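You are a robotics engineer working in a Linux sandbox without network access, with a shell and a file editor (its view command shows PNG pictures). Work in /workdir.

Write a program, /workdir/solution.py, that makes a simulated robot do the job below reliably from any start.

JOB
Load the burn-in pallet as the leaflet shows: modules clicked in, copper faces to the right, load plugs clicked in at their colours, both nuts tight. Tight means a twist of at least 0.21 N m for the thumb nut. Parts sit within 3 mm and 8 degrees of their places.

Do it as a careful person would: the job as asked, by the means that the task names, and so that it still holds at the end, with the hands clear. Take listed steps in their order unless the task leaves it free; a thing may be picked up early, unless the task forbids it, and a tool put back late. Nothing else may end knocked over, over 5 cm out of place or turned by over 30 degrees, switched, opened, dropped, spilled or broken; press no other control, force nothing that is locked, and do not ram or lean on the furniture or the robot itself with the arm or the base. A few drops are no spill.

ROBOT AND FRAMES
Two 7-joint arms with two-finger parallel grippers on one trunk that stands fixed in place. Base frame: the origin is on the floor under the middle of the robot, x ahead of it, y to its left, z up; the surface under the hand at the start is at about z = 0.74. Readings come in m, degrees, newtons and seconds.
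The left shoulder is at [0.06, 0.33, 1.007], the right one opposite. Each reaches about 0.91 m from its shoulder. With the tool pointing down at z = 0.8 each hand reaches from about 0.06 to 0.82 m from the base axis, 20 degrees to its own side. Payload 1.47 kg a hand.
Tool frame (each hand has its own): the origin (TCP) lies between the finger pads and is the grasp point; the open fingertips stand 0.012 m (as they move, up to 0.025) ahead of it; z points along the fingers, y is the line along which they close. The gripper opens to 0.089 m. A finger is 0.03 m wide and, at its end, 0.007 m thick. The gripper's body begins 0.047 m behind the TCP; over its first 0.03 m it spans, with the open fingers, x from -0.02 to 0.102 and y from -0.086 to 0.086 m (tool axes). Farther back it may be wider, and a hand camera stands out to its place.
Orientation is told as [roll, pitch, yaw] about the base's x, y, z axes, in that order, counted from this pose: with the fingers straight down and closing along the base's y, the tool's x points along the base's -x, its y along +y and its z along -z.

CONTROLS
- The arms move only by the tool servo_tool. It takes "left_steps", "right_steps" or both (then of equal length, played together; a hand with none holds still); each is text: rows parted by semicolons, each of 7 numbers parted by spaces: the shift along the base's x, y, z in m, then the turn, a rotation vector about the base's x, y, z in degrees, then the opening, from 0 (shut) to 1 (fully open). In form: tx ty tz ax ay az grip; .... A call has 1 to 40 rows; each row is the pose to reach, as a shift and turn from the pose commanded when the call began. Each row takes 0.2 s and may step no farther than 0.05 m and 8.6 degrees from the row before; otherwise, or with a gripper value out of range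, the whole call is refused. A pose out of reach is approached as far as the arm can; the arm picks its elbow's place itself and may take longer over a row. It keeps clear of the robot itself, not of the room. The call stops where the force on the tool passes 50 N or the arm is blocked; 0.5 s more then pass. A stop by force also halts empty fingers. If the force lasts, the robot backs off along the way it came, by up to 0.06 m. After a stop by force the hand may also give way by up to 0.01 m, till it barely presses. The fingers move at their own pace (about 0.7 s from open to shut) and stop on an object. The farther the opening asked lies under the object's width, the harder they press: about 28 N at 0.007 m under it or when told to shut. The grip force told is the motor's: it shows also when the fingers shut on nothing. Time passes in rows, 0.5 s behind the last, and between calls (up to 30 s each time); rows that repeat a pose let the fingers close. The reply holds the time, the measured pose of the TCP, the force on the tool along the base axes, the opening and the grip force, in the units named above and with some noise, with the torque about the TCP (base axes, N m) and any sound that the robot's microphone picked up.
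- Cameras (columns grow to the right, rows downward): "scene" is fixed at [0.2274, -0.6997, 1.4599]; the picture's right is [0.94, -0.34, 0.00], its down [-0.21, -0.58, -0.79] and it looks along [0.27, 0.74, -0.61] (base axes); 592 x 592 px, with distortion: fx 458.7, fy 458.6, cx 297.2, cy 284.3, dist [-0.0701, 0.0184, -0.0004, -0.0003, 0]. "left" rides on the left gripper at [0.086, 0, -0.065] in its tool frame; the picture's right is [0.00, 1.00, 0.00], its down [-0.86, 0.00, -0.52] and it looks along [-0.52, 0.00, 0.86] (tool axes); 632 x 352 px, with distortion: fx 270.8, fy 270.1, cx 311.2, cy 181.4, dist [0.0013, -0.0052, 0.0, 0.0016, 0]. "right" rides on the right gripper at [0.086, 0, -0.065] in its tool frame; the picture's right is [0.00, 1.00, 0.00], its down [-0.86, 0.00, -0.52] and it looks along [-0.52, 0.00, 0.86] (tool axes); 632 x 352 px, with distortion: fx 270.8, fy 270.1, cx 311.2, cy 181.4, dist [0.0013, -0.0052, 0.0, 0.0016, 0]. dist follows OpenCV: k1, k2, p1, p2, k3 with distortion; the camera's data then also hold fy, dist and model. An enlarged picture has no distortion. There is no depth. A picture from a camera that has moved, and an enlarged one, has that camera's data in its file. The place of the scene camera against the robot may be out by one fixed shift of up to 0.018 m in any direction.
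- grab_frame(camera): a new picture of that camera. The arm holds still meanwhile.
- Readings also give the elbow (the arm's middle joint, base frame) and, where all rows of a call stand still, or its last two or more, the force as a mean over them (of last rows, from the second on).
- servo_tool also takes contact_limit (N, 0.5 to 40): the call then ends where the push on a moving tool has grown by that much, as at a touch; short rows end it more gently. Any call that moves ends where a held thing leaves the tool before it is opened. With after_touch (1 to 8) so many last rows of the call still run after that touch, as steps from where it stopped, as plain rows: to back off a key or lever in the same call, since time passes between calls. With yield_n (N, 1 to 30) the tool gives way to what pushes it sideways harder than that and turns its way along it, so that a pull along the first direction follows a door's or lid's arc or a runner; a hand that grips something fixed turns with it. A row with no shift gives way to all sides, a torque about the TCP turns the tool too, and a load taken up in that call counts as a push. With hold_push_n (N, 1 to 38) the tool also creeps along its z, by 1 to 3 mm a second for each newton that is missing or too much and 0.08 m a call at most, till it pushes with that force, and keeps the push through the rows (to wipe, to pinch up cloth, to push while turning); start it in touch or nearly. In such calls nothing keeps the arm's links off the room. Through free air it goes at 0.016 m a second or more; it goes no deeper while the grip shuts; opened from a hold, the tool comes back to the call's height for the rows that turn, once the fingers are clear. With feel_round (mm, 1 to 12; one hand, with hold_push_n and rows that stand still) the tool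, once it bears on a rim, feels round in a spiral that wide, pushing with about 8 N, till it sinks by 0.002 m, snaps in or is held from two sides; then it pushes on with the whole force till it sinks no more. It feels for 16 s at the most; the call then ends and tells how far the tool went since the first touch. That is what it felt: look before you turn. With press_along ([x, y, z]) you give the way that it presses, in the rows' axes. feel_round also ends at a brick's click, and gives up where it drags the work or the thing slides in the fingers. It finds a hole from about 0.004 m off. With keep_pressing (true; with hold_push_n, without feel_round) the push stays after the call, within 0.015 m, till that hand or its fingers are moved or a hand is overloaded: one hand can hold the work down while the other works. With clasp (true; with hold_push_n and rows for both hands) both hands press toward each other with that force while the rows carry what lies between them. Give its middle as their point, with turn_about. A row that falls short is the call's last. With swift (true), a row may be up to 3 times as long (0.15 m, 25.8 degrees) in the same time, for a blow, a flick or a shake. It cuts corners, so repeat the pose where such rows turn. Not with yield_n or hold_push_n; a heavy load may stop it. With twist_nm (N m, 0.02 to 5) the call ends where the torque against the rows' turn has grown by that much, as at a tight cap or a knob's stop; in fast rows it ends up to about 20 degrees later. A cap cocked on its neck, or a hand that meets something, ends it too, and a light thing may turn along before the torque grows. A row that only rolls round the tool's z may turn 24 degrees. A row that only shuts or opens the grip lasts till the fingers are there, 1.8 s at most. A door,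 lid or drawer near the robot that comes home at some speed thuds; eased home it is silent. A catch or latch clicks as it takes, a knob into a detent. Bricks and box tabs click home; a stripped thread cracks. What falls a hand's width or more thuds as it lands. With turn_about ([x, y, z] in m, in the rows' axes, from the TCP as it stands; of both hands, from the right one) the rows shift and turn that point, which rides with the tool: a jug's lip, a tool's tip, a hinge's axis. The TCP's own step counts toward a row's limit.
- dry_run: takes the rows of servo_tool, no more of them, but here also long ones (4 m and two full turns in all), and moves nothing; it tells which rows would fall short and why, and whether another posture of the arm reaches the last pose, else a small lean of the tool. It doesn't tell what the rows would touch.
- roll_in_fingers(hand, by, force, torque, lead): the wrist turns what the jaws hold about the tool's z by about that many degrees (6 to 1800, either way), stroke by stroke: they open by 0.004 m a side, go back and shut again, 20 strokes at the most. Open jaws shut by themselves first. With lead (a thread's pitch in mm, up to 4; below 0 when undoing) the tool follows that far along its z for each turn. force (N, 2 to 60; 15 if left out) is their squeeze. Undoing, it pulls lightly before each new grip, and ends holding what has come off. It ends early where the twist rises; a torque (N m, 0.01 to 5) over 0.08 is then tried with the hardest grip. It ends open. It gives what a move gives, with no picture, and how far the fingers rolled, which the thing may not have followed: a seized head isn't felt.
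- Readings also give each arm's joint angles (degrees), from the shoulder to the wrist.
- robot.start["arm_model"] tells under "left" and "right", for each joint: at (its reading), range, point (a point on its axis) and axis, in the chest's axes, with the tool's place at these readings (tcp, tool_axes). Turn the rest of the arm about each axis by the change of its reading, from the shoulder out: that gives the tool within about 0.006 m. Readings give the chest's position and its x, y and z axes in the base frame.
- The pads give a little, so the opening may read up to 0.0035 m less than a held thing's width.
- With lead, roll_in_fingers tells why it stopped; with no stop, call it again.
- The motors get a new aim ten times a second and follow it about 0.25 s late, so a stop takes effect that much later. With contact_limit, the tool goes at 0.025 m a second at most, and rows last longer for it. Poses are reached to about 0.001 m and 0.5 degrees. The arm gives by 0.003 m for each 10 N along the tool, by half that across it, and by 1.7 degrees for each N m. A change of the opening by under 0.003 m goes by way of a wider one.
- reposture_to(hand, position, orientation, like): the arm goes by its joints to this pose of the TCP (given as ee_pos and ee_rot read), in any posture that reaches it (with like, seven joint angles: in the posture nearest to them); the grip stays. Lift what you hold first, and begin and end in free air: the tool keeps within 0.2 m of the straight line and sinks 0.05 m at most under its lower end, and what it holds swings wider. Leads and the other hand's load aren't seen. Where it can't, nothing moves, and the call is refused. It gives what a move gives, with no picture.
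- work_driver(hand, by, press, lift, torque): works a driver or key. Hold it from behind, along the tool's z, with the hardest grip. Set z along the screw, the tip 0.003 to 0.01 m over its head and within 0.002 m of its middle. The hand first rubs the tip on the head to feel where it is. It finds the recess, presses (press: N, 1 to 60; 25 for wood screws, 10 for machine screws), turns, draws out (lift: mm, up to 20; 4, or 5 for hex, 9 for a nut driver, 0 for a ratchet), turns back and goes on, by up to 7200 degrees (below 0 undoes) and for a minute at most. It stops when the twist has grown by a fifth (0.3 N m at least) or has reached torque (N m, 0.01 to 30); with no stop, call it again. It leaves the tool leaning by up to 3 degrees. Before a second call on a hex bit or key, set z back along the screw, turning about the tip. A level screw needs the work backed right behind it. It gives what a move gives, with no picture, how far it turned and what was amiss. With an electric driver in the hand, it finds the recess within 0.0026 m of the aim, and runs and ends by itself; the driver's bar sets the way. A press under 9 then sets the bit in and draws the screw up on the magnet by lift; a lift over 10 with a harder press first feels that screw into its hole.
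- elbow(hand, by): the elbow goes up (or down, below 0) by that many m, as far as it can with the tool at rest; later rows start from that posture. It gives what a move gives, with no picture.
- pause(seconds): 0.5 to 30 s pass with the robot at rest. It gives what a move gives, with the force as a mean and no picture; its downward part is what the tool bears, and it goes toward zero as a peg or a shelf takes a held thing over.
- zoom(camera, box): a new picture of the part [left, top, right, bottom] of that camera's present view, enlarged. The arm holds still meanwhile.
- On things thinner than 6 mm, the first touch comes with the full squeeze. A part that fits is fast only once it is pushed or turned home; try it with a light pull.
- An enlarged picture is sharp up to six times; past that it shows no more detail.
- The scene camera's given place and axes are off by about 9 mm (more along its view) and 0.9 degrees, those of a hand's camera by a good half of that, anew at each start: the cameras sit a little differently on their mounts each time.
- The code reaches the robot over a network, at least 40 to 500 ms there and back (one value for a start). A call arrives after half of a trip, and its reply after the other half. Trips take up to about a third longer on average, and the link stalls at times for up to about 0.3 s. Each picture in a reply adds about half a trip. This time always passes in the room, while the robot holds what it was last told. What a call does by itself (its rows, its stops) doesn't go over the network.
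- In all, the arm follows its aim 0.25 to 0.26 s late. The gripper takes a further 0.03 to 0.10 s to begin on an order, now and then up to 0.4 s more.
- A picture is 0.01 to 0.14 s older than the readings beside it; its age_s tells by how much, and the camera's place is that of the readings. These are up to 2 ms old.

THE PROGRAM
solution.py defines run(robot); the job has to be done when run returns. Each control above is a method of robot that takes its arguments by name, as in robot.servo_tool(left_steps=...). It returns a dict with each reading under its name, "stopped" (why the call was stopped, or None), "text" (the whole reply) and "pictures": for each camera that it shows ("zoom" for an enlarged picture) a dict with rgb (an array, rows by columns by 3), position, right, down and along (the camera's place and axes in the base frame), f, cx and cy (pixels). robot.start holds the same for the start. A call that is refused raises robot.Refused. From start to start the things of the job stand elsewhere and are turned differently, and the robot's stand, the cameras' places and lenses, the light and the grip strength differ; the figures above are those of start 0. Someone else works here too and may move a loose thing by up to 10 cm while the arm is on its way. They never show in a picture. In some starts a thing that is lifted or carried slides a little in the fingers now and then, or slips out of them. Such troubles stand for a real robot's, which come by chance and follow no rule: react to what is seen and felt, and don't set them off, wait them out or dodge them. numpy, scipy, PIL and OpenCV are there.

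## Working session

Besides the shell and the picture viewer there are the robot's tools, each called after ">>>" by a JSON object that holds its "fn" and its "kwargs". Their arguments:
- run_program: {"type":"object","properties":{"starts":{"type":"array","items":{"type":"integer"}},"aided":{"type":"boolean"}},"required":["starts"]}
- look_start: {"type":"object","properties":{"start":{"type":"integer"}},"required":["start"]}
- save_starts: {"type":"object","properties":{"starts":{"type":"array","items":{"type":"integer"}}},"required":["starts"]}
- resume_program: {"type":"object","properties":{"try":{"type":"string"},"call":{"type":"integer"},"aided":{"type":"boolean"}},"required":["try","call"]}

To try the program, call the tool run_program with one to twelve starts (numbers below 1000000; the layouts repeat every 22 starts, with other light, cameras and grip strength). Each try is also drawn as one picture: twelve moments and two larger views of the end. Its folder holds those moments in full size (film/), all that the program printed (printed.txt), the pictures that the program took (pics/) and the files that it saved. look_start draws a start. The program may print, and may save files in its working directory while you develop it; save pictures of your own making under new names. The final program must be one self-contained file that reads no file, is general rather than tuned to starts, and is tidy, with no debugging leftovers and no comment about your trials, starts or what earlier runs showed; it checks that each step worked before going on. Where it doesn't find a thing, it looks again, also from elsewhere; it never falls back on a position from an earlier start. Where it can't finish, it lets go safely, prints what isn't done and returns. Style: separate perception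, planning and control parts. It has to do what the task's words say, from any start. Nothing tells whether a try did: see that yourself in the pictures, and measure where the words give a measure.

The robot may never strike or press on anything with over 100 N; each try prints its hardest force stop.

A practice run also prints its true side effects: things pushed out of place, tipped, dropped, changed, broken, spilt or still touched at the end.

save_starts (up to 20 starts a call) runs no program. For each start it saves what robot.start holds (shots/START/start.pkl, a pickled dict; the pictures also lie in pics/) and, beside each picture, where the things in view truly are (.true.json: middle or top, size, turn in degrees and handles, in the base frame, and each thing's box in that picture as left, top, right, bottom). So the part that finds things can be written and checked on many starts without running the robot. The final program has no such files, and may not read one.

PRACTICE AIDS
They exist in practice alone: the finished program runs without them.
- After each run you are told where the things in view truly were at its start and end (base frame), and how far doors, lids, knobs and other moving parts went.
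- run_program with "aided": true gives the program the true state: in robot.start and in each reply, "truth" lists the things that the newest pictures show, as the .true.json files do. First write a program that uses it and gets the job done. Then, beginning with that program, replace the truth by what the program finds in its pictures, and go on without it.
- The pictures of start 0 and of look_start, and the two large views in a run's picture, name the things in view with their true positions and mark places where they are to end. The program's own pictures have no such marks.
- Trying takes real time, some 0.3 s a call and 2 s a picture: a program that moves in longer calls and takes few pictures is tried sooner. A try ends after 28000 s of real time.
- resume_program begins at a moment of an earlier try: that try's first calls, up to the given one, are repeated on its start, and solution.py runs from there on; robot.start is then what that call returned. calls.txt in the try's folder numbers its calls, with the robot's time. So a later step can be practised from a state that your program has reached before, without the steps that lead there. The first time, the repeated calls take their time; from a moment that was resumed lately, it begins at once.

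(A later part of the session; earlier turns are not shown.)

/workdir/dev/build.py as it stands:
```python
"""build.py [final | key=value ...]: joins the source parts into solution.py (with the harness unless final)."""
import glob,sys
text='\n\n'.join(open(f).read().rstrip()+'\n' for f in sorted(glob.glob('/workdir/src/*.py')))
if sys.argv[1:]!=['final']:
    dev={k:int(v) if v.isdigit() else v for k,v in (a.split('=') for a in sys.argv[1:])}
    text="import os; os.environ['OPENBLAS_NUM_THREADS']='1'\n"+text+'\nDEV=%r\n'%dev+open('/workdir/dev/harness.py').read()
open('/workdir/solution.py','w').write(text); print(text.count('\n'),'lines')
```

```bash
cd /workdir; cat src/00_header.py src/50_arm.py src/52_mover.py
```

```text
"""Load the burn-in pallet as its leaflet shows.

The hand cameras survey the bench and are calibrated on the pallet. Every part is then found by
its edges, carried with a grasp that is checked for reach and clearance, measured again in the
fingers, and put in its place: modules, heat sinks, load plugs, sleeves, locking bar, thumb nuts.

The file has five parts: geometry, models, perception, planning, control.
"""
import itertools
from dataclasses import dataclass, field, replace
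from functools import cached_property, lru_cache

import cv2
import numpy as np
from scipy import fft, ndimage
from scipy.optimize import linear_sum_assignment
from scipy.spatial.transform import Rotation
# =============================================================================
# Control: one arm
# =============================================================================

FULL_OPENING = 0.089
FAST, STEADY, FINE = 0.047, 0.008, 0.002
ROW_TURN, CALL_ROWS, CALL_TURN = 8.2, 40, 160.0
TREMOR_BY_STEP = ((FINE, STEADY, FAST), (0.0005, 0.0009, 0.0024))
STIFFNESS, LIGHT_TOUCH = 1400.0, 3.0
WHOLE_PICTURE = [0, 0, 632, 352]


class Arm:
    """Moves one hand through absolute poses and keeps its latest readings.

    Rows count from the commanded pose, which the robot does not tell. It is tracked as the aim, with
    a doubt (m) that says how much the readings, which tremble with each move, may correct it.
    """

    def __init__(self, robot, hand):
        self.robot, self.hand, self.camera = robot, hand, Camera()
        self.reply, self.offsets, self.clicks = robot.start, [], 0
        self.aim, self.doubt, self.opening = self.reading, 0.001, FULL_OPENING

    def _read(self, name):
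        return self.reply[f"{self.hand}_{name}"]

    @property
    def reading(self):
        turned = Rotation.from_euler("xyz", self._read("ee_rot"), degrees=True).as_matrix()
        return Pose(self._read("ee_pos"), turned @ TOOL_DOWN)

    @property
    def offset(self):
        """What to add to the arm's readings so that they agree with its camera's places."""
        return self.camera.shift + (np.median(self.offsets[-25:], axis=0) if self.offsets else 0.0)

    @property
    def pose(self):
        return self.reading.shifted(self.offset)

    @property
    def target(self):
        """The pose that the arm was last told to hold."""
        return self.aim.shifted(self.offset)

    @property
    def joints(self):
        return np.array(self._read("joint angles"))

    @property
    def width(self):
        return self._read("gripper_width")

    @property
    def force(self):
        return np.array(self.reply.get(f"{self.hand}_mean force") or self._read("force"))

    @property
    def stopped(self):
        return self.reply["stopped"] or ""

    def _note(self, reply):
        """Keep a reply, and count the catches that were heard to take, less those heard to let go."""
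        self.reply, heard = reply, str(reply.get("heard", ""))
        self.clicks += heard.count("snap") + heard.count("click") - heard.count("pop")

    def _servo(self, poses, **options):
        grip = np.clip(self.opening / FULL_OPENING, 0.0, 1.0)
        rows = [(*(pose.p - self.aim.p), *rotation_vector(pose.R @ self.aim.R.T), grip) for pose in poses]
        text = "; ".join(" ".join(f"{value:.5f}" for value in row) for row in rows)
        self._note(self.robot.servo_tool(**{f"{self.hand}_steps": text}, **options))

    def _track(self, path):
        """Update the aim after a call along a path; True if the hand got to its end."""
        distance, angle = path[-1].gap(self.reading)
        if "on the row's line" in self.stopped:
            self.aim, self.doubt = nearest_on(path, self.reading.p), np.hypot(self.doubt, 0.0005)
            return False
        if self.stopped or distance > 0.012 + 2 * self.doubt or angle > 3.0:
            self.aim, self.doubt = self.reading, 0.004
            return False
        steps = [max(shift, 0.004 * degrees) for shift, degrees in map(Pose.gap, path, path[1:])]
        tremor = np.interp(max([step for step in steps if step > 1e-4][-3:], default=FAST), *TREMOR_BY_STEP)
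        trust = self.doubt ** 2 / (self.doubt ** 2 + tremor ** 2 + (np.linalg.norm(self.force) / STIFFNESS) ** 2 / 2)
        self.aim, self.doubt = path[-1].toward(self.reading, trust), np.hypot(self.doubt * np.sqrt(1 - trust), 0.0001)
        return True

    def follow(self, path, step=FAST, **options):
        """Move through the poses of a path; True if the hand arrived."""
        rows = [pose.shifted(-self.offset) for pose in path]
        while rows:
            rows = evenly_spaced([self.aim, *rows], step, ROW_TURN)
            call = list(itertools.takewhile(lambda pose: self.aim.gap(pose)[1] < CALL_TURN, rows[:CALL_ROWS]))
            rows = rows[len(call):]
            self._servo(call, **options)
            if not self._track([self.aim, *call]):
                return False
        return True

    def creep(self, path, force=LIGHT_TOUCH):
        """Move slowly through the poses of a path; False if something was met on the way."""
        return self.follow(path, 0.005, contact_limit=force)

    def jump(self, pose):
        """Go to a pose by the joints, into the easiest posture; False if the robot refuses."""
        aim = pose.shifted(-self.offset)
        angles = Rotation.from_matrix(aim.R @ TOOL_DOWN).as_euler("xyz", degrees=True)
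        try:
            self._note(self.robot.reposture_to(hand=self.hand, position=aim.p.tolist(), orientation=angles.tolist(),
                                               like=best_postures(self.hand, [pose])[0][0].tolist()))
        except self.robot.Refused:
            return False
        self.doubt = 0.0002
        return self._track([aim, aim])

    def set_fingers(self, opening):
        self.opening = opening
        self._servo([self.aim] * 2)

    def feel_round(self, force):
        """Feel for the way down past a rim, push on with a force, then ease off."""
        self._servo([self.aim] * 3, hold_push_n=force, press_along=[0, 0, -1], feel_round=4)
        if "the measured one" in self.stopped:
            self.aim, self.doubt = self.reading, 0.0007
        else:
            self.aim, self.doubt = Pose(self.reading.p - self.force / STIFFNESS, self.aim.R), 0.0015
            self.follow([Pose(self.pose.p, self.aim.R)], STEADY)

    def push(self, force):
        """Push down a short way, until a force is met."""
        self.creep([self.target.raised(-FINE * k) for k in range(1, 9)], force)

    def bear_down(self):
        """Change any pull on the load into a light push, so that opening the fingers does not lift it."""
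        self.follow([self.target.raised(min(self.force[2] - 1.5, 0.0) / STIFFNESS)], FINE / 2)

    def roll(self, degrees, torque):
        """Turn a nut along its thread; returns how far the fingers rolled, and whether they met the torque."""
        self._note(self.robot.roll_in_fingers(hand=self.hand, by=degrees, force=15, torque=torque,
                                              lead=float(np.sign(degrees)) * THREAD_PITCH))
        self.aim, self.doubt, self.opening = self.reading, 0.001, self.width
        return abs(float(self.reply.get("fingers rolled", 0.0))), "torque asked for" in self.stopped

    def twist(self, torque):
        """Turn clockwise a little, slowly and with the hardest grip; True if that met a torque."""
        self.set_fingers(0.0)
        start = self.aim
        self._servo([start.turned(turn(Z_AXIS, -degrees)) for degrees in range(1, 21)], twist_nm=torque)
        self.aim, self.doubt = self.reading, 0.001
        return "torque" in self.stopped

    def look(self):
        view = View(self.robot.zoom(camera=self.hand, box=WHOLE_PICTURE)["pictures"]["zoom"], self.camera, self.width)
        self.offsets.append(view.tool.p - self.camera.shift - self.reading.p)
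        return view
# =============================================================================
# Control: getting about
# =============================================================================


class Mishap(Exception):
    """A step did not work; the bench has to be looked at again round a point."""

    def __init__(self, what, where):
        super().__init__(what)
        self.where = np.array(where)


class Stuck(Exception):
    """The job cannot be finished."""


@dataclass
class Load:
    """A part in the fingers: its width, its pose in the tool frame, and how it looks to the hand's camera."""
    thing: Thing
    width: float
    held: Pose
    looks: Shape


class Mover:
    """Takes one hand at a time about the bench, with its load, while the other is parked."""

    def __init__(self, robot):
        self.arms = {hand: Arm(robot, hand) for hand in SHOULDER}
        self.arm = self.bench = self.load = None

    def surroundings(self):
        """The points that ride with the tool, the relief that they have to clear, and its floor."""
        arm, load = self.arm, self.load
        points = hand_points(round(max(arm.opening, arm.width), 3), round(arm.width, 3))
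        if load:
            points = np.vstack([points, load.held(part_points(load.thing.kind))])
        if not self.bench:
            return points, np.zeros(FINE_CHART.shape), ROUGH_FLOOR
        return points, self.bench.relief(ROUTE_MARGIN, without=[load.thing] if load else []), self.bench.floor

    def use(self, hand):
        if self.arm is not self.arms[hand]:
            self.park()
            self.arm = self.arms[hand]
        return self.arm

    def park(self):
        if self.arm:
            self._cross(PARKED[self.arm.hand])
            self.arm.jump(PARKED[self.arm.hand])
            self.arm = None

    def check_load(self):
        """Note where the load is now, or raise a mishap if it has left the fingers."""
        load = self.load
        if load:
            load.thing.pose = self.arm.pose * load.held
            if self.arm.width < load.width - 0.006:
                self.load = None
                self.bench.forget(load.thing)
                raise Mishap(f"the {load.thing} slipped out of the fingers", load.thing.middle)

    def _cross(self, goal):
        """Go over everything toward a pose; returns the pose reached, or None if the arm fell short."""
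        arm = self.arm
        path = plan_route(arm.hand, arm.target, arm.joints[6], goal, *self.surroundings())
        arrived = arm.follow(path + path[-1:])
        self.check_load()
        return path[-1] if arrived else None

    def go(self, goal):
        """Go to a pose in free air, feeling the way where that lies low."""
        arm = self.arm
        reached = self._cross(goal)
        if not reached:
            self.park()
            reached = self.use(arm.hand) and self._cross(goal)
        if not reached or (reached.gap(goal)[0] > 0.001 and not arm.creep([goal, goal])):
            self.check_load()
            self.rise()
            raise Mishap("the way is blocked", goal.p)
        self.check_load()

    def hover(self, tool, least=HOVER):
        """Go to just above a pose."""
        self.go(hover_over(tool, *self.surroundings(), least))

    def rise(self, least=0.0):
        """Go straight up until hand and load are clear of everything."""
        start = self.arm.target
        top = hover_over(start, *self.surroundings(), least)
        self.arm.follow([start.toward(top, 0.004 / max(top.p[2] - start.p[2], 0.004)), top, top], STEADY)
        self.check_load()

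    def reach_in(self, stop):
        """Feel the way from above to a stop with the fingers open; True if they got there."""
        arm, gate, way = self.arm, stop.gate, unit(stop.way_out)
        arm.creep([gate.raised(arm.target.p[2] - gate.p[2]), gate, *(stop.tool.shifted(FINE * k * way) for k in (3, 2, 1, 0))])
        return dot(arm.pose.p - stop.tool.p, way) < 0.0035

    def withdraw(self, stop):
        """Open the fingers, draw them off the part at a stop, and rise."""
        arm, self.load = self.arm, None
        arm.set_fingers(stop.opening)
        if stop.way_out[:2].any():
            way = unit(stop.way_out)
            arm.follow([arm.target.shifted(way * max(dot(stop.gate.p - arm.target.p, way), 0.0))], STEADY)
        self.rise(HOVER)

    def look_from(self, pose):
        self.go(pose)
        return self.arm.look()
```

```bash
cd /workdir; cat src/54_scout.py src/58_job.py
```

```text
# =============================================================================
# Control: looking
# =============================================================================

WELL_CALIBRATED, WORTH_A_LOOK = 0.6, 0.4
LOOK_DISTANCE, LOOK_REACH, CLOSE_REACH = 0.26, 0.17, 0.04


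class Scout:
    """Takes the cameras round and keeps the state of the bench true."""

    def __init__(self, mover):
        self.mover, self.variants = mover, itertools.count()

    @property
    def bench(self):
        return self.mover.bench

    def sweep(self, hand):
        arm, views = self.mover.use(hand), []
        arm.opening = 0.0
        for pose in sweep_poses(hand):
            arm.follow(swing_path(hand, arm.target, arm.joints[6], pose) + [pose, pose])
            views.append(arm.look())
        return views

    def survey(self):
        """Find the pallet, calibrate both cameras on it, and find all else."""
        for _ in range(3):
            sweeps = {hand: self.sweep(hand) for hand in SHOULDER}
            for views in sweeps.values():
                balance_white(views)
            views = sum(sweeps.values(), [])
            pallet, close_views = self.calibrate(sweeps, guess_pallet(views, ROUGH_FLOOR))
            if pallet:
                self.mover.bench = Bench(pallet, read_labels(pallet, views + close_views))
                self.bench.map_surface(views)
                self.bench.search(views)
                self.bench.map_clutter(views)
                return
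        raise Stuck("the pallet was not found")

    def calibrate(self, sweeps, guesses):
        """The pallet's pose and the views taken of it, once both cameras agree on it."""
        fits, views = {}, []
        for hand in reversed(sweeps):
            self.mover.use(hand).camera.shift[:] = 0.0
            close = [self.mover.look_from(pose) for pose in calibration_poses(hand, guesses[0])]
            fits[hand], support = calibrate(guesses, close, sweeps[hand])
            if support < WELL_CALIBRATED:
                return None, []
            guesses, views = [fits[hand]], views + close
        if farthest_move(PALLET, *fits.values()) > 0.005:
            return None, []
        pallet = Pose.toward(*fits.values(), 0.5)
        for hand, fit in fits.items():
            self.mover.arms[hand].camera.shift[:] = pallet.p - fit.p
        return pallet, views

    def look_round(self, point, count=3):
        """Views of a point from several sides, by the hand that holds a load or else the nearer one."""
        mover = self.mover
        if not mover.load:
            distances = {hand: np.linalg.norm(point - SHOULDER[hand]) - 0.08 * (arm is mover.arm)
                         for hand, arm in mover.arms.items()}
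            mover.use(min(distances, key=distances.get)).opening = 0.0
        point = np.array([*point[:2], self.bench.floor + 0.02])
        poses = viewpoints(mover.arm.hand, point, LOOK_DISTANCE, count, next(self.variants), *mover.surroundings())
        return [mover.look_from(pose) for pose in poses]

    def refresh(self, point, kind):
        """Look again at all that lies round a point, and hunt there for the missing parts of a kind."""
        views = self.look_round(point)
        if not self.bench.follow_pallet(views):
            self.find_pallet()
        self.bench.update(views, point[:2] - LOOK_REACH, point[:2] + LOOK_REACH)
        for colour in self.bench.lacking(kind):
            likeness, guess = self.bench.hunt(kind, colour, views, point, LOOK_REACH)
            if likeness > WORTH_A_LOOK:
                self.follow_up(guess, views)

    def follow_up(self, guess, views):
        """Look at a guess from more sides, and take the part in if it is there."""
        views = self.look_round(guess.middle) + self.bench.views_of(guess.middle, views, 2)
        likeness, thing = self.bench.hunt(guess.kind, guess.colour, views, guess.middle, CLOSE_REACH)
        if likeness > guess.kind.sure + 0.05:
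            self.bench.take_in(thing)

    def find_pallet(self):
        for _ in range(2):
            if self.bench.find_pallet(self.look_round(self.bench.pallet.middle)):
                return
        raise Stuck("the pallet was not found again")

    def searches(self, kind, colour):
        """Search for a part step by step: all over the bench, at the best guesses, and wherever something may hide it."""
        views = sum((self.sweep(hand) for hand in SHOULDER), [])
        yield self.bench.update(views, *AREA)
        for guess in self.bench.hunt_everywhere(kind, colour, views)[:4]:
            yield self.follow_up(guess, views)
        halves = [self.bench.pallet.pose(side * 0.085 * X_AXIS) for side in SIDES]
        for spot in halves + self.bench.unknown_spots(LOOK_REACH * 0.7):
            yield self.refresh(spot, kind)

    def find(self, kind, colour):
        """Search until one more part of a kind and colour is known."""
        lacking = self.bench.lacking(kind).count(colour)
        for _ in itertools.chain(self.searches(kind, colour), self.searches(kind, colour)):
            if self.bench.lacking(kind).count(colour) < lacking:
                return
        raise Stuck(f"a {Thing(kind, Pose(), colour)} was not found")

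    def sight(self, thing, views):
        """Refit a thing to views."""
        if not self.bench.confirm(thing, views, shift=0.008, degrees=8.0):
            raise Mishap(f"the {thing} is not where it was", thing.middle)

    def sees(self, thing):
        """Whether a thing shows where it is believed to be, from here or else from other sides."""
        return self.bench.shows(thing, [self.mover.arm.look()]) or self.bench.shows(thing, self.look_round(thing.middle))
# =============================================================================
# Control: the job
# =============================================================================

SPARE_ATTEMPTS = 20


class Job:
    """The steps of the leaflet, in their order."""

    def __init__(self, robot):
        self.mover = Mover(robot)
        self.scout = Scout(self.mover)
        self.handler = Handler(self.mover, self.scout)
        self.doubts, self.tight = [], []

    @property
    def bench(self):
        return self.mover.bench

    @property
    def missing_clicks(self):
        """How many seated parts have been heard to come out of their catch again."""
        return len(self.bench.seated(MODULE, PLUG)) - sum(arm.clicks for arm in self.mover.arms.values())

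    def do(self):
        for arm in self.mover.arms.values():
            arm.jump(PARKED[arm.hand])
        self.scout.survey()
        for kind in PARTS:
            self.load_all(kind)
            if kind is MODULE:
                self.click_in(MODULE)
        for nut in self.bench.seated(NUT):
            self.tight += [nut] * any(self.attempt(NUT, self.handler.secure, nut) for _ in range(4))
        self.click_in(PLUG)

    def attempt(self, kind, action, *arguments):
        """Do something with a kind of part, after clearing up any mishap before it; None if there is a new one."""
        try:
            self.doubts += self.handler.free_hand()
            while self.doubts:
                point = self.doubts[-1]
                self.doubts = [other for other in self.doubts if np.linalg.norm((other - point)[:2]) > LOOK_REACH / 3]
                self.scout.refresh(point, kind)
            return action(*arguments)
        except Mishap as mishap:
            print(f"Trouble: {mishap}.")
            self.doubts.append(mishap.where)
            return None

    def load_all(self, kind):
        for _ in range(2 * PARTS[kind] + SPARE_ATTEMPTS):
            if self.attempt(kind, self.advance, kind):
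                return
        raise Stuck(f"a {kind.name} cannot be brought to its seat")

    def advance(self, kind):
        """Bring a part into the next seat, or nearer to it; True once all the seats are filled."""
        if not self.bench.empty_seats(kind):
            return True
        x, colour = next_seat(self.bench, kind)
        things = self.bench.loose(kind, colour)
        if not things:
            self.scout.find(kind, colour)
            return False
        plan = plan_next(self.bench, things, x)
        if not plan:
            self.handler.lose(things[0], f"the {things[0]} cannot be reached")
        self.handler.run(*plan, x)
        return False

    def click_in(self, kind):
        """Push the seated parts of a kind home once more, as long as a click is missing."""
        for thing in 2 * self.bench.seated(kind)[::-1]:
            if self.missing_clicks > 0:
                self.attempt(kind, self.handler.secure, thing)

    def not_done(self):
        if not self.bench:
            return ["everything"]
        left = [f"{len(self.bench.empty_seats(kind))} x {kind.name}" for kind in PARTS if self.bench.empty_seats(kind)]
        return left + ["clicking a part in"] * (self.missing_clicks > 0) + ["tightening the nuts"] * (len(self.tight) < PARTS[NUT])

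    def finish(self):
        self.handler.free_hand()
        self.mover.park()


def run(robot):
    job = Job(robot)
    try:
        job.do()
    except (Stuck, Mishap, robot.Refused) as trouble:
        print(f"Stopped: {trouble}.")
    job.finish()
    print(f"Not done: {', '.join(job.not_done())}." if job.not_done() else "The pallet is loaded.")
```

```bash
cd /workdir; cat src/56_handler.py
```

```text
# =============================================================================
# Control: handling a part
# =============================================================================

AS_PLANNED = 0.004
SEATED, NEARLY_SEATED = 0.002, 0.012
TIGHTENING_TORQUE, PROOF_TORQUE = 0.3, 0.28


class Handler:
    """Picks parts up, and puts them into their seats or down on the bench."""

    def __init__(self, mover, scout):
        self.mover, self.scout = mover, scout

    @property
    def bench(self):
        return self.mover.bench

    @property
    def arm(self):
        return self.mover.arm

    def run(self, thing, carry, x):
        """Do one carry, toward the seat at x. A reach that fails is noted, so that the next plan tries another."""
        try:
            pick = self.take_hold(thing, carry)
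            if pick:
                self.deliver(thing, pick, carry, x)
        except Mishap:
            self.bench.failed_reaches.append((carry.place if self.mover.load else carry.pick).tool)
            raise

    def deliver(self, thing, pick, carry, x):
        if carry.use == "slide":
            self.slide(carry)
        elif thing.kind is NUT and self.bench.is_in_seat(thing) and self.is_fast():
            self.let_go(pick, self.bench.pallet)
        else:
            self.mover.rise(0.02)
            if carry.use == "fit":
                self.fit(carry.place, x)
            else:
                self.set_down(carry.place)

    def lose(self, thing, what):
        """Give up on where a thing is: it has to be found anew."""
        self.bench.forget(thing)
        raise Mishap(what, thing.middle)

    def take_hold(self, thing, carry):
        """Shut the fingers on a part; returns the stop, or None if the part lies too far from where it was planned for."""
        mover, before = self.mover, thing.pose
        if thing.kind is BAR:
            self.scout.sight(thing, self.scout.look_round(thing.middle, 2))
        arm = mover.use(carry.hand)
        arm.opening = carry.pick.opening
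        mover.hover(carry.pick.moved(thing.pose * before.inverse()).gate, 0.0)
        self.scout.sight(thing, [arm.look()])
        if farthest_move(thing.kind, before, thing.pose) > AS_PLANNED:
            return None
        pick = carry.pick.moved(thing.pose * before.inverse())
        if not mover.reach_in(pick):
            mover.withdraw(pick)
            self.lose(thing, f"the hand met something on its way to the {thing}")
        arm.set_fingers(0.0)
        view = arm.look()
        if abs(arm.width - carry.width) > 0.003:
            mover.withdraw(pick)
            self.lose(thing, f"the fingers missed the {thing}")
        held = squared_by_pads(carry.grasp.inverse(), view.tool.inverse() * pick.part)
        thing.holder, mover.load = None, Load(thing, arm.width, held, learn_looks(thing.kind, held, view))
        return pick

    def look_at_load(self):
        """Take a picture, and note how the load has slid in the fingers; returns the picture."""
        load, view = self.mover.load, self.arm.look()
        load.held = pose_in_fingers(load.looks, load.held, view)
        self.mover.check_load()
        return view

    def line_up(self, stop, x=None):
        """Hover over a stop, on the bench or in the seat at x; returns it as load and pallet now are."""
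        mover, load, pallet = self.mover, self.mover.load, self.bench.pallet
        kind = load.thing.kind
        height = HOVER if x is None else (FITTINGS[kind].entry + 10) * MM
        for _ in range(5):
            before = pallet.pose
            mover.hover(stop.tool, height)
            view = self.look_at_load()
            if x is not None and not self.bench.follow_pallet([view]):
                self.scout.find_pallet()
                mover.hover(stop.tool, height)
            part = pallet.pose * before.inverse() * stop.part
            tool = part * load.held.inverse()
            if farthest_move(kind, stop.tool * load.held, part) < AS_PLANNED and tool.gap(stop.tool)[1] < 3:
                return Stop(part, tool, stop.opening, stop.way_out)
            planner = Planner(self.bench, load.thing)
            site = planner.site(part) if x is None else planner.seat(x)
            stop = site.stop_for(self.arm.hand, load.held.inverse(), load.width)
            if not stop:
                break
        raise Mishap(f"the {load.thing} cannot be put down as it is held", load.thing.middle)

    def let_go(self, stop, holder=None):
        thing = self.mover.load.thing
        thing.pose, thing.holder = stop.part, holder
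        self.mover.withdraw(stop)

    def lower(self, tool, levels):
        """Lower the load over a tool pose through some levels, until it touches; returns how far above the pose it stops."""
        arm = self.arm
        start = arm.target.p[2] - tool.p[2]
        arm.creep([tool.raised(level) for level in (start, *(level for level in levels if level < start))])
        self.mover.check_load()
        return arm.pose.p[2] - tool.p[2]

    def set_down(self, stop):
        thing, stop = self.mover.load.thing, self.line_up(stop)
        if self.lower(stop.tool, FINE * np.arange(3, -5, -1)) > NEARLY_SEATED:
            self.mover.rise(HOVER)
            raise Mishap(f"the {thing} met something on its way down", stop.part.p)
        self.let_go(stop)

    def slide(self, carry):
        arm, thing = self.arm, self.mover.load.thing
        start, shift = arm.target, carry.place.part.p - carry.pick.part.p
        arm.creep([start.raised(0.001), start.raised(0.001).shifted(shift), start.shifted(shift)], force=8.0)
        self.let_go(replace(carry.place, part=thing.pose.shifted((arm.target.p - start.p) * (1, 1, 0))))

    def fit(self, stop, x):
        """Put the load into the seat at x, and see that it is there."""
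        thing = self.mover.load.thing
        fitting = FITTINGS[thing.kind]
        for _ in range(3):
            stop = self.line_up(stop, x)
            left = self.insert(stop.tool, fitting)
            if left < min(NEARLY_SEATED, fitting.entry * MM / 2):
                break
            self.mover.rise(fitting.entry * MM)
        else:
            raise Mishap(f"the {thing} does not go in", thing.middle)
        if fitting.clicks:
            self.arm.bear_down()
        is_home = self.screw_on() if fitting.thread else left < SEATED
        self.let_go(replace(stop, part=stop.part.raised(-fitting.thread * MM)), self.bench.pallet)
        if not (is_home and (fitting.clicks or self.scout.sees(thing))):
            self.lose(thing, f"the {thing} is not in its seat")

    def insert(self, tool, fitting):
        """Lower the load into its seat, feeling for the way in where it bears on a rim.

        Returns how far it stays above the seat: nothing once it has clicked, and all the way if it should have.
        """
        arm, clicks, entry = self.arm, self.arm.clicks, fitting.entry * MM
        steps = FINE * np.arange(3, -5, -1)
        levels = [*(level for level in entry + steps[:6] if level > steps[0]), *steps]
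        left = self.lower(tool, levels)
        for _ in range(3):
            if arm.clicks > clicks or left < SEATED:
                break
            arm.feel_round(fitting.push)
            self.mover.check_load()
            before, left = left, arm.pose.p[2] - tool.p[2]
            if arm.clicks <= clicks and left > SEATED:
                left = self.lower(arm.target.raised(-left), levels)
            if left > before - 0.001:
                break
        if not fitting.clicks:
            return left
        if arm.clicks <= clicks and left < SEATED:
            arm.push(fitting.push)
        return 0.0 if arm.clicks > clicks else entry

    def is_fast(self):
        """Try the load with a light pull."""
        start = self.arm.target
        held_back = not self.arm.creep([start.raised(0.001 * k) for k in range(1, 7)], force=2.5)
        self.arm.creep([start])
        return held_back

    def run_down(self, degrees):
        """Turn the nut between the fingers by so much at most; returns how far until it got tight, or None."""
        turned = 0.0
        while degrees - turned > 30:
            rolled, tight = self.arm.roll(min(degrees - turned, 1800), TIGHTENING_TORQUE)
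            turned += max(rolled, 90)
            if tight:
                return turned
        return None

    def screw_on(self):
        """Screw the load down its stud; True if it got tight there. A nut that binds on the way is taken off again."""
        thread, nut = 360 * FITTINGS[NUT].thread / THREAD_PITCH, self.mover.load.thing
        turned = self.run_down(thread + 720)
        if turned and turned < thread / 2:
            self.arm.roll(-turned - 540, 2 * TIGHTENING_TORQUE)
            self.arm.set_fingers(0.0)
            if not self.is_fast():
                self.mover.rise(HOVER)
                raise Mishap(f"the {nut} binds on its thread", nut.middle)
            return False
        return turned is not None

    def prove_tight(self):
        """Turn the nut between the fingers until it stands the proof torque; True if it does."""
        return self.arm.twist(PROOF_TORQUE) or (self.run_down(1440) is not None and self.arm.twist(PROOF_TORQUE))

    def push_home(self, fitting):
        """Push the part between the fingers down; True if it clicks."""
        arm, clicks = self.arm, self.arm.clicks
        arm.set_fingers(0.0)
        arm.push(fitting.push)
        arm.bear_down()
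        return arm.clicks > clicks

    def secure(self, thing):
        """Take hold of a seated part again, and turn it tight or push it home; True if that worked."""
        carry, pallet = Planner(self.bench, thing).revisit(), self.bench.pallet
        if not carry:
            return False
        before, arm = pallet.pose, self.mover.use(carry.hand)
        arm.opening = carry.pick.opening
        self.mover.hover(carry.pick.tool)
        if not self.bench.follow_pallet([arm.look()]):
            self.scout.find_pallet()
            return False
        stop = carry.pick.moved(pallet.pose * before.inverse())
        done = self.mover.reach_in(stop) and (self.prove_tight() if thing.kind is NUT else self.push_home(FITTINGS[thing.kind]))
        self.mover.withdraw(stop)
        self.bench.failed_reaches += [stop.tool] * (not done)
        return done

    def free_hand(self):
        """Put whatever is held down, on the bare bench if it can be, and forget it; returns where it was left."""
        mover, load = self.mover, self.mover.load
        if not load:
            return []
        for _ in range(3):
            stop = mover.load and Planner(self.bench, load.thing).set_down(self.arm.hand, load.held.inverse(), load.width)
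            if stop:
                try:
                    self.set_down(stop)
                except Mishap:
                    self.bench.failed_reaches.append(stop.tool)
        if mover.load:
            self.arm.creep([self.arm.target.raised(self.bench.floor - self.arm.target.p[2])])
            self.let_go(Stop(self.arm.pose * load.held, self.arm.pose, load.width + 0.01, HOVER * Z_AXIS))
        self.bench.forget(load.thing)
        return [load.thing.middle]
```

```bash
cd /workdir; python3 dev/build.py cap=2800; cp -r src old/src_018
```

```text
2993 lines
```

>>> {"fn": "run_program", "kwargs": {"starts": [4,0,6,7,8,9], "aided": true}}

```text
start 4: the program ran to its end; ended at 1767 s after 563 calls; force stops 0; side effects: none; picture: runs/018_start4/film.png
truly, at the start (base frame, m): burn-in pallet middle [0.585, 0.105, 0.793], turned -91.0 degrees; locking bar middle [0.756, 0.033, 0.746], turned -88.0 degrees; heat sink middle [0.444, -0.356, 0.767], turned 65.0 degrees; heat sink middle [0.421, 0.163, 0.767], turned -146.0 degrees; heat sink middle [0.543, -0.23, 0.767], turned 20.0 degrees; heat sink middle [0.705, -0.36, 0.767], turned -161.0 degrees; heat sink middle [0.798, -0.194, 0.767], turned 54.0 degrees; long sleeve middle [0.642, 0.485, 0.773], turned 104.0 degrees; long sleeve middle [0.58, 0.312, 0.773], turned 175.0 degrees; power module middle [0.422, 0.271, 0.761], turned -122.0 degrees; power module middle [0.427, 0.391, 0.761], turned 110.0 degrees; power module middle [0.552, 0.469, 0.761], turned -130.0 degrees; power module middle [0.71, 0.286, 0.761], turned -6.0 degrees; power module middle [0.651, 0.419, 0.761], turned -51.0 degrees; white load plug middle [0.698, -0.177, 0.768], turned 0.0 degrees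; yellow load plug middle [0.567, -0.123, 0.748], turned -22.0 degrees
truly, at the end (base frame, m): burn-in pallet middle [0.584, 0.106, 0.793], turned -91.0 degrees; locking bar middle [0.609, 0.106, 0.826], turned -91.0 degrees; heat sink middle [0.608, 0.053, 0.793], turned 89.0 degrees; heat sink middle [0.611, 0.209, 0.793], turned 89.0 degrees; heat sink middle [0.61, 0.105, 0.793], turned 89.0 degrees; heat sink middle [0.611, 0.156, 0.793], turned -91.0 degrees; heat sink middle [0.609, 0.001, 0.793], turned 89.0 degrees; long sleeve middle [0.612, 0.255, 0.787], turned -88.0 degrees; long sleeve middle [0.606, -0.045, 0.787], turned -154.0 degrees; power module middle [0.609, 0.105, 0.779], turned -91.0 degrees; power module middle [0.611, 0.21, 0.779], turned -91.0 degrees; power module middle [0.608, 0.053, 0.779], turned -91.0 degrees; power module middle [0.61, 0.157, 0.779], turned -91.0 degrees; power module middle [0.607, 0.001, 0.779], turned -91.0 degrees; white load plug middle [0.528, 0.211, 0.777], turned 89.0 degrees; yellow load plug middle [0.527, 0.159, 0.777], turned 89.0 degrees
Trouble: the heat sink is not in its seat.
Trouble: the sleeve slipped out of the fingers.
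Trouble: the way is blocked.
Trouble: the locking bar slipped out of the fingers.
The pallet is loaded.

start 0: the program ran to its end; ended at 1680 s after 575 calls; force stops 0; side effects: none; picture: runs/018_start0/film.png
truly, at the start (base frame, m): burn-in pallet middle [0.604, 0.122, 0.793], turned -91.0 degrees; locking bar middle [0.723, 0.13, 0.746], turned -90.0 degrees; heat sink middle [0.424, 0.116, 0.767], turned -30.0 degrees; heat sink middle [0.424, 0.03, 0.767], turned -160.0 degrees; heat sink middle [0.317, -0.151, 0.767], turned 35.0 degrees; heat sink middle [0.789, -0.317, 0.767], turned 173.0 degrees; heat sink middle [0.776, -0.17, 0.767], turned -174.0 degrees; long sleeve middle [0.604, 0.51, 0.773], turned -125.0 degrees; long sleeve middle [0.767, 0.259, 0.773], turned 113.0 degrees; power module middle [0.368, 0.27, 0.761], turned 160.0 degrees; power module middle [0.489, 0.388, 0.761], turned 87.0 degrees; power module middle [0.466, 0.542, 0.761], turned -68.0 degrees; power module middle [0.65, 0.357, 0.761], turned -95.0 degrees; power module middle [0.657, 0.455, 0.761], turned -101.0 degrees; white load plug middle [0.566, -0.109, 0.748], turned -125.0 degrees; yellow load plug middle [0.563, -0.308, 0.748], turned 82.0 degrees
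truly, at the end (base frame, m): burn-in pallet middle [0.604, 0.122, 0.793], turned -91.0 degrees; locking bar middle [0.723, 0.13, 0.746], turned -90.0 degrees; heat sink middle [0.63, 0.173, 0.793], turned -91.0 degrees; heat sink middle [0.631, 0.226, 0.793], turned 89.0 degrees; heat sink middle [0.628, 0.069, 0.793], turned -91.0 degrees; heat sink middle [0.628, 0.018, 0.793], turned -91.0 degrees; long sleeve middle [0.604, 0.51, 0.773], turned -125.0 degrees; long sleeve middle [0.767, 0.259, 0.773], turned 113.0 degrees; power module middle [0.63, 0.173, 0.779], turned -91.0 degrees; power module middle [0.631, 0.225, 0.779], turned -91.0 degrees; power module middle [0.629, 0.121, 0.779], turned -91.0 degrees; power module middle [0.628, 0.017, 0.779], turned -91.0 degrees; power module middle [0.628, 0.069, 0.779], turned -91.0 degrees; white load plug middle [0.566, -0.109, 0.748], turned -125.0 degrees; yellow load plug middle [0.563, -0.308, 0.748], turned 82.0 degrees; orange load plug middle [0.877, -0.142, 0.748], turned 139.0 degrees
Trouble: the orange load plug cannot be reached.
Trouble: the orange load plug cannot be reached.
Trouble: the orange load plug cannot be reached.
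Trouble: the orange load plug cannot be reached.
Trouble: the orange load plug cannot be reached.
Trouble: the orange load plug cannot be reached.
Trouble: the orange load plug cannot be reached.
Trouble: the orange load plug cannot be reached.
Trouble: the orange load plug cannot be reached.
Trouble: the orange load plug cannot be reached.
Trouble: the orange load plug cannot be reached.
Trouble: the orange load plug cannot be reached.
Trouble: the orange load plug cannot be reached.
Trouble: the orange load plug cannot be reached.
Trouble: the orange load plug cannot be reached.
Trouble: the orange load plug cannot be reached.
Trouble: the orange load plug cannot be reached.
Trouble: the orange load plug cannot be reached.
Trouble: the orange load plug cannot be reached.
Trouble: the orange load plug cannot be reached.
Trouble: the orange load plug cannot be reached.
Trouble: the orange load plug cannot be reached.
Trouble: the orange load plug cannot be reached.
Trouble: the orange load plug cannot be reached.
Trouble: the orange load plug cannot be reached.
Trouble: the orange load plug cannot be reached.
Stopped: a load plug cannot be brought to its seat.
Not done: 3 x load plug, 2 x sleeve, 1 x locking bar, 2 x thumb nut, tightening the nuts.

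start 6: the program ran to its end; ended at 1748 s after 457 calls; force stops 0; side effects: none; picture: runs/018_start6/film.png
truly, at the start (base frame, m): burn-in pallet middle [0.583, -0.02, 0.793], turned -90.0 degrees; locking bar middle [0.734, 0.003, 0.746], turned -92.0 degrees; heat sink middle [0.406, 0.018, 0.767], turned 20.0 degrees; heat sink middle [0.363, -0.324, 0.767], turned -74.0 degrees; heat sink middle [0.34, -0.088, 0.767], turned -153.0 degrees; heat sink middle [0.442, -0.135, 0.767], turned -15.0 degrees; heat sink middle [0.785, -0.343, 0.767], turned -144.0 degrees; long sleeve middle [0.633, 0.439, 0.773], turned -142.0 degrees; long sleeve middle [0.446, 0.343, 0.773], turned 0.0 degrees; power module middle [0.439, 0.174, 0.761], turned 138.0 degrees; power module middle [0.569, 0.294, 0.761], turned -165.0 degrees; power module middle [0.354, 0.249, 0.761], turned -167.0 degrees; power module middle [0.553, 0.198, 0.761], turned -83.0 degrees; power module middle [0.682, 0.251, 0.761], turned -61.0 degrees; white load plug middle [0.705, -0.283, 0.768], turned -2.0 degrees; yellow load plug middle [0.478, -0.395, 0.748], turned -177.0 degrees
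truly, at the end (base frame, m): burn-in pallet middle [0.583, -0.02, 0.793], turned -90.0 degrees; locking bar middle [0.734, 0.003, 0.746], turned -92.0 degrees; heat sink middle [0.406, 0.018, 0.767], turned 20.0 degrees; heat sink middle [0.363, -0.324, 0.767], turned -74.0 degrees; heat sink middle [0.34, -0.088, 0.767], turned -153.0 degrees; heat sink middle [0.442, -0.135, 0.767], turned -15.0 degrees; heat sink middle [0.785, -0.343, 0.767], turned -144.0 degrees; long sleeve middle [0.633, 0.439, 0.773], turned -142.0 degrees; long sleeve middle [0.446, 0.343, 0.773], turned 0.0 degrees; power module middle [0.48, 0.094, 0.757], turned 1.0 degrees; power module middle [0.608, 0.032, 0.779], turned -90.0 degrees; power module middle [0.608, -0.071, 0.779], turned -90.0 degrees; power module middle [0.608, -0.123, 0.779], turned -90.0 degrees; power module middle [0.608, -0.02, 0.779], turned -90.0 degrees; white load plug middle [0.705, -0.283, 0.768], turned -2.0 degrees; yellow load plug middle [0.478, -0.395, 0.748], turned -177.0 degrees
Trouble: the power module slipped out of the fingers.
Trouble: the power module cannot be reached.
Trouble: the power module cannot be reached.
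Trouble: the power module cannot be reached.
Trouble: the power module cannot be reached.
Trouble: the power module cannot be reached.
Trouble: the power module cannot be reached.
Trouble: the power module cannot be reached.
Trouble: the power module cannot be reached.
Trouble: the power module cannot be reached.
Trouble: the power module cannot be reached.
Trouble: the power module cannot be reached.
Trouble: the power module cannot be reached.
Trouble: the power module cannot be reached.
Trouble: the power module cannot be reached.
Trouble: the power module cannot be reached.
Trouble: the power module cannot be reached.
Trouble: the power module cannot be reached.
Trouble: the power module cannot be reached.
Trouble: the power module cannot be reached.
Trouble: the power module cannot be reached.
Trouble: the power module cannot be reached.
Trouble: the power module cannot be reached.
Trouble: the way is blocked.
Trouble: the power module cannot be reached.
Trouble: the power module cannot be reached.
Stopped: a power module cannot be brought to its seat.
Not done: 1 x power module, 5 x heat sink, 5 x load plug, 2 x sleeve, 1 x locking bar, 2 x thumb nut, tightening the nuts.

start 7: the program ran to its end; ended at 2644 s after 649 calls; force stops 0; side effects: none; picture: runs/018_start7/film.png
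truly, at the start (base frame, m): burn-in pallet middle [0.515, 0.016, 0.793], turned 6.0 degrees; locking bar middle [0.753, -0.028, 0.746], turned -86.0 degrees; heat sink middle [0.424, -0.296, 0.767], turned -119.0 degrees; heat sink middle [0.672, -0.133, 0.767], turned 172.0 degrees; heat sink middle [0.911, -0.285, 0.767], turned -161.0 degrees; heat sink middle [0.594, -0.428, 0.767], turned 154.0 degrees; heat sink middle [0.501, -0.268, 0.767], turned -75.0 degrees; long sleeve middle [0.623, 0.385, 0.773], turned 168.0 degrees; long sleeve middle [0.769, 0.237, 0.773], turned -50.0 degrees; power module middle [0.519, 0.22, 0.761], turned -55.0 degrees; power module middle [0.435, 0.189, 0.761], turned -13.0 degrees; power module middle [0.386, 0.413, 0.761], turned -1.0 degrees; power module middle [0.579, 0.153, 0.761], turned 94.0 degrees; power module middle [0.63, 0.271, 0.761], turned 38.0 degrees; white load plug middle [0.527, -0.157, 0.748], turned -138.0 degrees; yellow load plug middle [0.707, -0.362, 0.768], turned 0.0 degrees
truly, at the end (base frame, m): burn-in pallet middle [0.515, 0.016, 0.793], turned 6.0 degrees; locking bar middle [0.753, -0.028, 0.746], turned -86.0 degrees; heat sink middle [0.41, 0.031, 0.793], turned -174.0 degrees; heat sink middle [0.617, 0.051, 0.793], turned -174.0 degrees; heat sink middle [0.461, 0.036, 0.793], turned -175.0 degrees; heat sink middle [0.514, 0.041, 0.793], turned 6.0 degrees; long sleeve middle [0.623, 0.385, 0.773], turned 168.0 degrees; long sleeve middle [0.769, 0.237, 0.773], turned -50.0 degrees; power module middle [0.617, 0.051, 0.779], turned 6.0 degrees; power module middle [0.409, 0.031, 0.779], turned 5.0 degrees; power module middle [0.513, 0.041, 0.779], turned 5.0 degrees; power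 module middle [0.461, 0.036, 0.779], turned 6.0 degrees; power module middle [0.564, 0.046, 0.779], turned 6.0 degrees; white load plug middle [0.527, -0.157, 0.748], turned -138.0 degrees; yellow load plug middle [0.707, -0.362, 0.768], turned 0.0 degrees; orange load plug middle [0.61, -0.22, 0.748], turned -19.0 degrees
Trouble: the heat sink is not where it was.
Trouble: the blue load plug does not go in.
Trouble: the blue load plug cannot be reached.
Trouble: the blue load plug cannot be reached.
Trouble: the blue load plug cannot be reached.
Trouble: the blue load plug cannot be reached.
Trouble: the blue load plug cannot be reached.
Trouble: the blue load plug cannot be reached.
Trouble: the blue load plug cannot be reached.
Trouble: the blue load plug cannot be reached.
Trouble: the blue load plug cannot be reached.
Trouble: the blue load plug cannot be reached.
Trouble: the blue load plug cannot be reached.
Trouble: the blue load plug cannot be reached.
Trouble: the blue load plug cannot be reached.
Trouble: the blue load plug cannot be reached.
Trouble: the blue load plug cannot be reached.
Trouble: the blue load plug cannot be reached.
Trouble: the blue load plug cannot be reached.
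Trouble: the blue load plug cannot be reached.
Trouble: the blue load plug cannot be reached.
Trouble: the blue load plug cannot be reached.
Trouble: the blue load plug cannot be reached.
Trouble: the blue load plug cannot be reached.
Trouble: the blue load plug cannot be reached.
Trouble: the blue load plug cannot be reached.
Trouble: the blue load plug cannot be reached.
Trouble: the blue load plug cannot be reached.
Trouble: the blue load plug cannot be reached.
Trouble: the blue load plug cannot be reached.
Trouble: the blue load plug cannot be reached.
Stopped: a load plug cannot be brought to its seat.
Not done: 5 x load plug, 2 x sleeve, 1 x locking bar, 2 x thumb nut, tightening the nuts.

start 8: the program ran to its end; ended at 1654 s after 531 calls; force stops 0; side effects: none; picture: runs/018_start8/film.png
truly, at the start (base frame, m): burn-in pallet middle [0.6, -0.03, 0.793], turned -92.0 degrees; locking bar middle [0.729, 0.003, 0.746], turned -91.0 degrees; heat sink middle [0.441, -0.388, 0.767], turned 96.0 degrees; heat sink middle [0.511, -0.245, 0.767], turned 157.0 degrees; heat sink middle [0.435, -0.308, 0.767], turned -75.0 degrees; heat sink middle [0.629, -0.451, 0.767], turned -20.0 degrees; heat sink middle [0.387, -0.087, 0.767], turned -172.0 degrees; long sleeve middle [0.579, 0.363, 0.773], turned -155.0 degrees; long sleeve middle [0.773, 0.364, 0.773], turned 176.0 degrees; power module middle [0.439, 0.18, 0.761], turned 77.0 degrees; power module middle [0.545, 0.238, 0.761], turned -96.0 degrees; power module middle [0.487, 0.311, 0.761], turned -145.0 degrees; power module middle [0.688, 0.236, 0.761], turned -82.0 degrees; power module middle [0.749, 0.306, 0.761], turned 64.0 degrees; white load plug middle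 [0.771, -0.314, 0.748], turned -166.0 degrees; yellow load plug middle [0.801, -0.44, 0.748], turned 94.0 degrees
truly, at the end (base frame, m): burn-in pallet middle [0.6, -0.03, 0.793], turned -92.0 degrees; locking bar middle [0.626, -0.032, 0.826], turned -93.0 degrees; heat sink middle [0.623, -0.083, 0.793], turned -93.0 degrees; heat sink middle [0.625, -0.032, 0.793], turned -93.0 degrees; heat sink middle [0.621, -0.136, 0.793], turned 88.0 degrees; heat sink middle [0.628, 0.021, 0.793], turned 87.0 degrees; heat sink middle [0.63, 0.073, 0.793], turned 87.0 degrees; long sleeve middle [0.631, 0.119, 0.787], turned 158.0 degrees; long sleeve middle [0.618, -0.181, 0.787], turned -172.0 degrees; power module middle [0.623, -0.083, 0.779], turned -92.0 degrees; power module middle [0.621, -0.136, 0.779], turned -92.0 degrees; power module middle [0.627, 0.02, 0.779], turned -92.0 degrees; power module middle [0.625, -0.031, 0.779], turned -92.0 degrees; power module middle [0.63, 0.072, 0.779], turned -92.0 degrees; white load plug middle [0.547, 0.076, 0.777], turned 88.0 degrees; yellow load plug middle [0.544, 0.024, 0.777], turned 88.0 degrees
Trouble: the blue load plug does not go in.
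The pallet is loaded.

start 9: the program ran to its end; ended at 1382 s after 430 calls; force stops 0; side effects: none; picture: runs/018_start9/film.png
truly, at the start (base frame, m): burn-in pallet middle [0.577, 0.081, 0.793], turned -90.0 degrees; locking bar middle [0.739, 0.097, 0.746], turned -94.0 degrees; heat sink middle [0.829, -0.228, 0.767], turned -122.0 degrees; heat sink middle [0.433, -0.276, 0.767], turned -11.0 degrees; heat sink middle [0.563, -0.37, 0.767], turned -17.0 degrees; heat sink middle [0.562, -0.195, 0.767], turned -82.0 degrees; heat sink middle [0.428, -0.151, 0.767], turned -128.0 degrees; long sleeve middle [0.668, 0.499, 0.773], turned 65.0 degrees; long sleeve middle [0.726, 0.458, 0.773], turned 19.0 degrees; power module middle [0.397, 0.182, 0.761], turned -88.0 degrees; power module middle [0.55, 0.353, 0.761], turned -76.0 degrees; power module middle [0.449, 0.442, 0.761], turned -83.0 degrees; power module middle [0.668, 0.314, 0.761], turned -109.0 degrees; power module middle [0.571, 0.421, 0.761], turned -108.0 degrees; white load plug middle [0.704, -0.176, 0.768], turned 3.0 degrees; yellow load plug middle [0.673, -0.377, 0.748], turned 23.0 degrees
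truly, at the end (base frame, m): burn-in pallet middle [0.575, 0.082, 0.793], turned -91.0 degrees; locking bar middle [0.6, 0.081, 0.826], turned -90.0 degrees; heat sink middle [0.6, -0.022, 0.793], turned -90.0 degrees; heat sink middle [0.601, 0.134, 0.793], turned -91.0 degrees; heat sink middle [0.6, 0.082, 0.793], turned 89.0 degrees; heat sink middle [0.6, 0.03, 0.793], turned -91.0 degrees; heat sink middle [0.602, 0.186, 0.793], turned -90.0 degrees; long sleeve middle [0.598, -0.068, 0.787], turned -41.0 degrees; long sleeve middle [0.602, 0.231, 0.787], turned -87.0 degrees; power module middle [0.601, 0.186, 0.779], turned -91.0 degrees; power module middle [0.599, -0.023, 0.779], turned -91.0 degrees; power module middle [0.601, 0.133, 0.779], turned -91.0 degrees; power module middle [0.6, 0.029, 0.779], turned -91.0 degrees; power module middle [0.6, 0.081, 0.779], turned -91.0 degrees; white load plug middle [0.518, 0.187, 0.777], turned 89.0 degrees; yellow load plug middle [0.518, 0.135, 0.777], turned 89.0 degrees
The pallet is loaded.
```

```bash
cd /workdir; for s in 4 0 6 7 8 9; do echo "=== $s"; grep -E "== MEM|== END|= torque|prove_tight|run_down|pop|SLID" runs/018_start$s/log.txt | cut -c1-200; done
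```

```text
=== 4
  = pose_in_fingers n 375 SLID d[ 0.   0.  -4.1] r[-0. -0. -0.] cpu0.6
  = pose_in_fingers n 275 SLID d[-1.4  0.1 -5.6] r[0.1 3.9 0. ] cpu0.4
  = pose_in_fingers n 265 SLID d[ 0.   0.2 -3.1] r[-0.9  0.  -0. ] cpu0.4
  = run_down 2164.0 cpu0.2
  = run_down 2188.0 cpu0.2
  = torque [0.03, 0.02, 0.1] None
  = run_down 90.0 cpu0.0
  = torque [0.02, -0.1, 0.0] stopped in row 3 (left hand): the torque grew by the amount asked; the commanded pose is now the measured one
  = prove_tight True cpu0.1
  = torque [-0.01, 0.1, 0.04] stopped in row 13 (right hand): the torque grew by the amount asked; the commanded pose is now the measured one
  = prove_tight True cpu0.0
== MEM 462
== END t 1767 real 3151 cpu 195
=== 0
  = pose_in_fingers n 218 SLID d[ 0.1  0.  -6.2] r[-0. -0. -0.] cpu0.5
== MEM 482
== END t 1680 real 2993 cpu 696
=== 6
== MEM 490
== END t 1748 real 2942 cpu 814
=== 7
  = pose_in_fingers n 240 SLID d[ -0.7   6.7 -11.9] r[ 9.9  1.  -0. ] cpu0.5
== MEM 492
== END t 2644 real 4673 cpu 1427
=== 8
  = pose_in_fingers n 131 SLID d[ 6.3 -0.2 -9.1] r[ -0.5 -12.1  -0. ] cpu0.4
  = pose_in_fingers n 267 SLID d[ 3.1 -0.1  1.8] r[-0.3 -8.1 -0. ] cpu0.6
  = pose_in_fingers n 267 SLID d[-0.6  0.  -8.6] r[ 0.   0.8 -0. ] cpu0.7
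  = run_down 2159.0 cpu0.2
  = run_down 2145.0 cpu0.2
  = torque [0.03, 0.0, 0.22] None
  = run_down 90.0 cpu0.0
  = torque [0.01, 0.03, -0.1] stopped in row 2 (right hand): the torque grew by the amount asked; the commanded pose is now the measured one
  = prove_tight True cpu0.1
  = torque [0.11, -0.02, -0.03] stopped in row 2 (left hand): the torque grew by the amount asked; the commanded pose is now the measured one
  = prove_tight True cpu0.0
== MEM 420
== END t 1654 real 2807 cpu 108
=== 9
  = run_down 2152.0 cpu0.2
  = run_down 2145.0 cpu0.2
  = torque [0.09, 0.1, 0.05] stopped in row 19 (right hand): the torque grew by the amount asked; the commanded pose is now the measured one
  = prove_tight True cpu0.0
  = torque [-0.08, 0.05, 0.02] stopped in row 2 (left hand): the torque grew by the amount asked; the commanded pose is now the measured one
  = prove_tight True cpu0.0
== MEM 417
== END t 1382 real 2480 cpu 97
```

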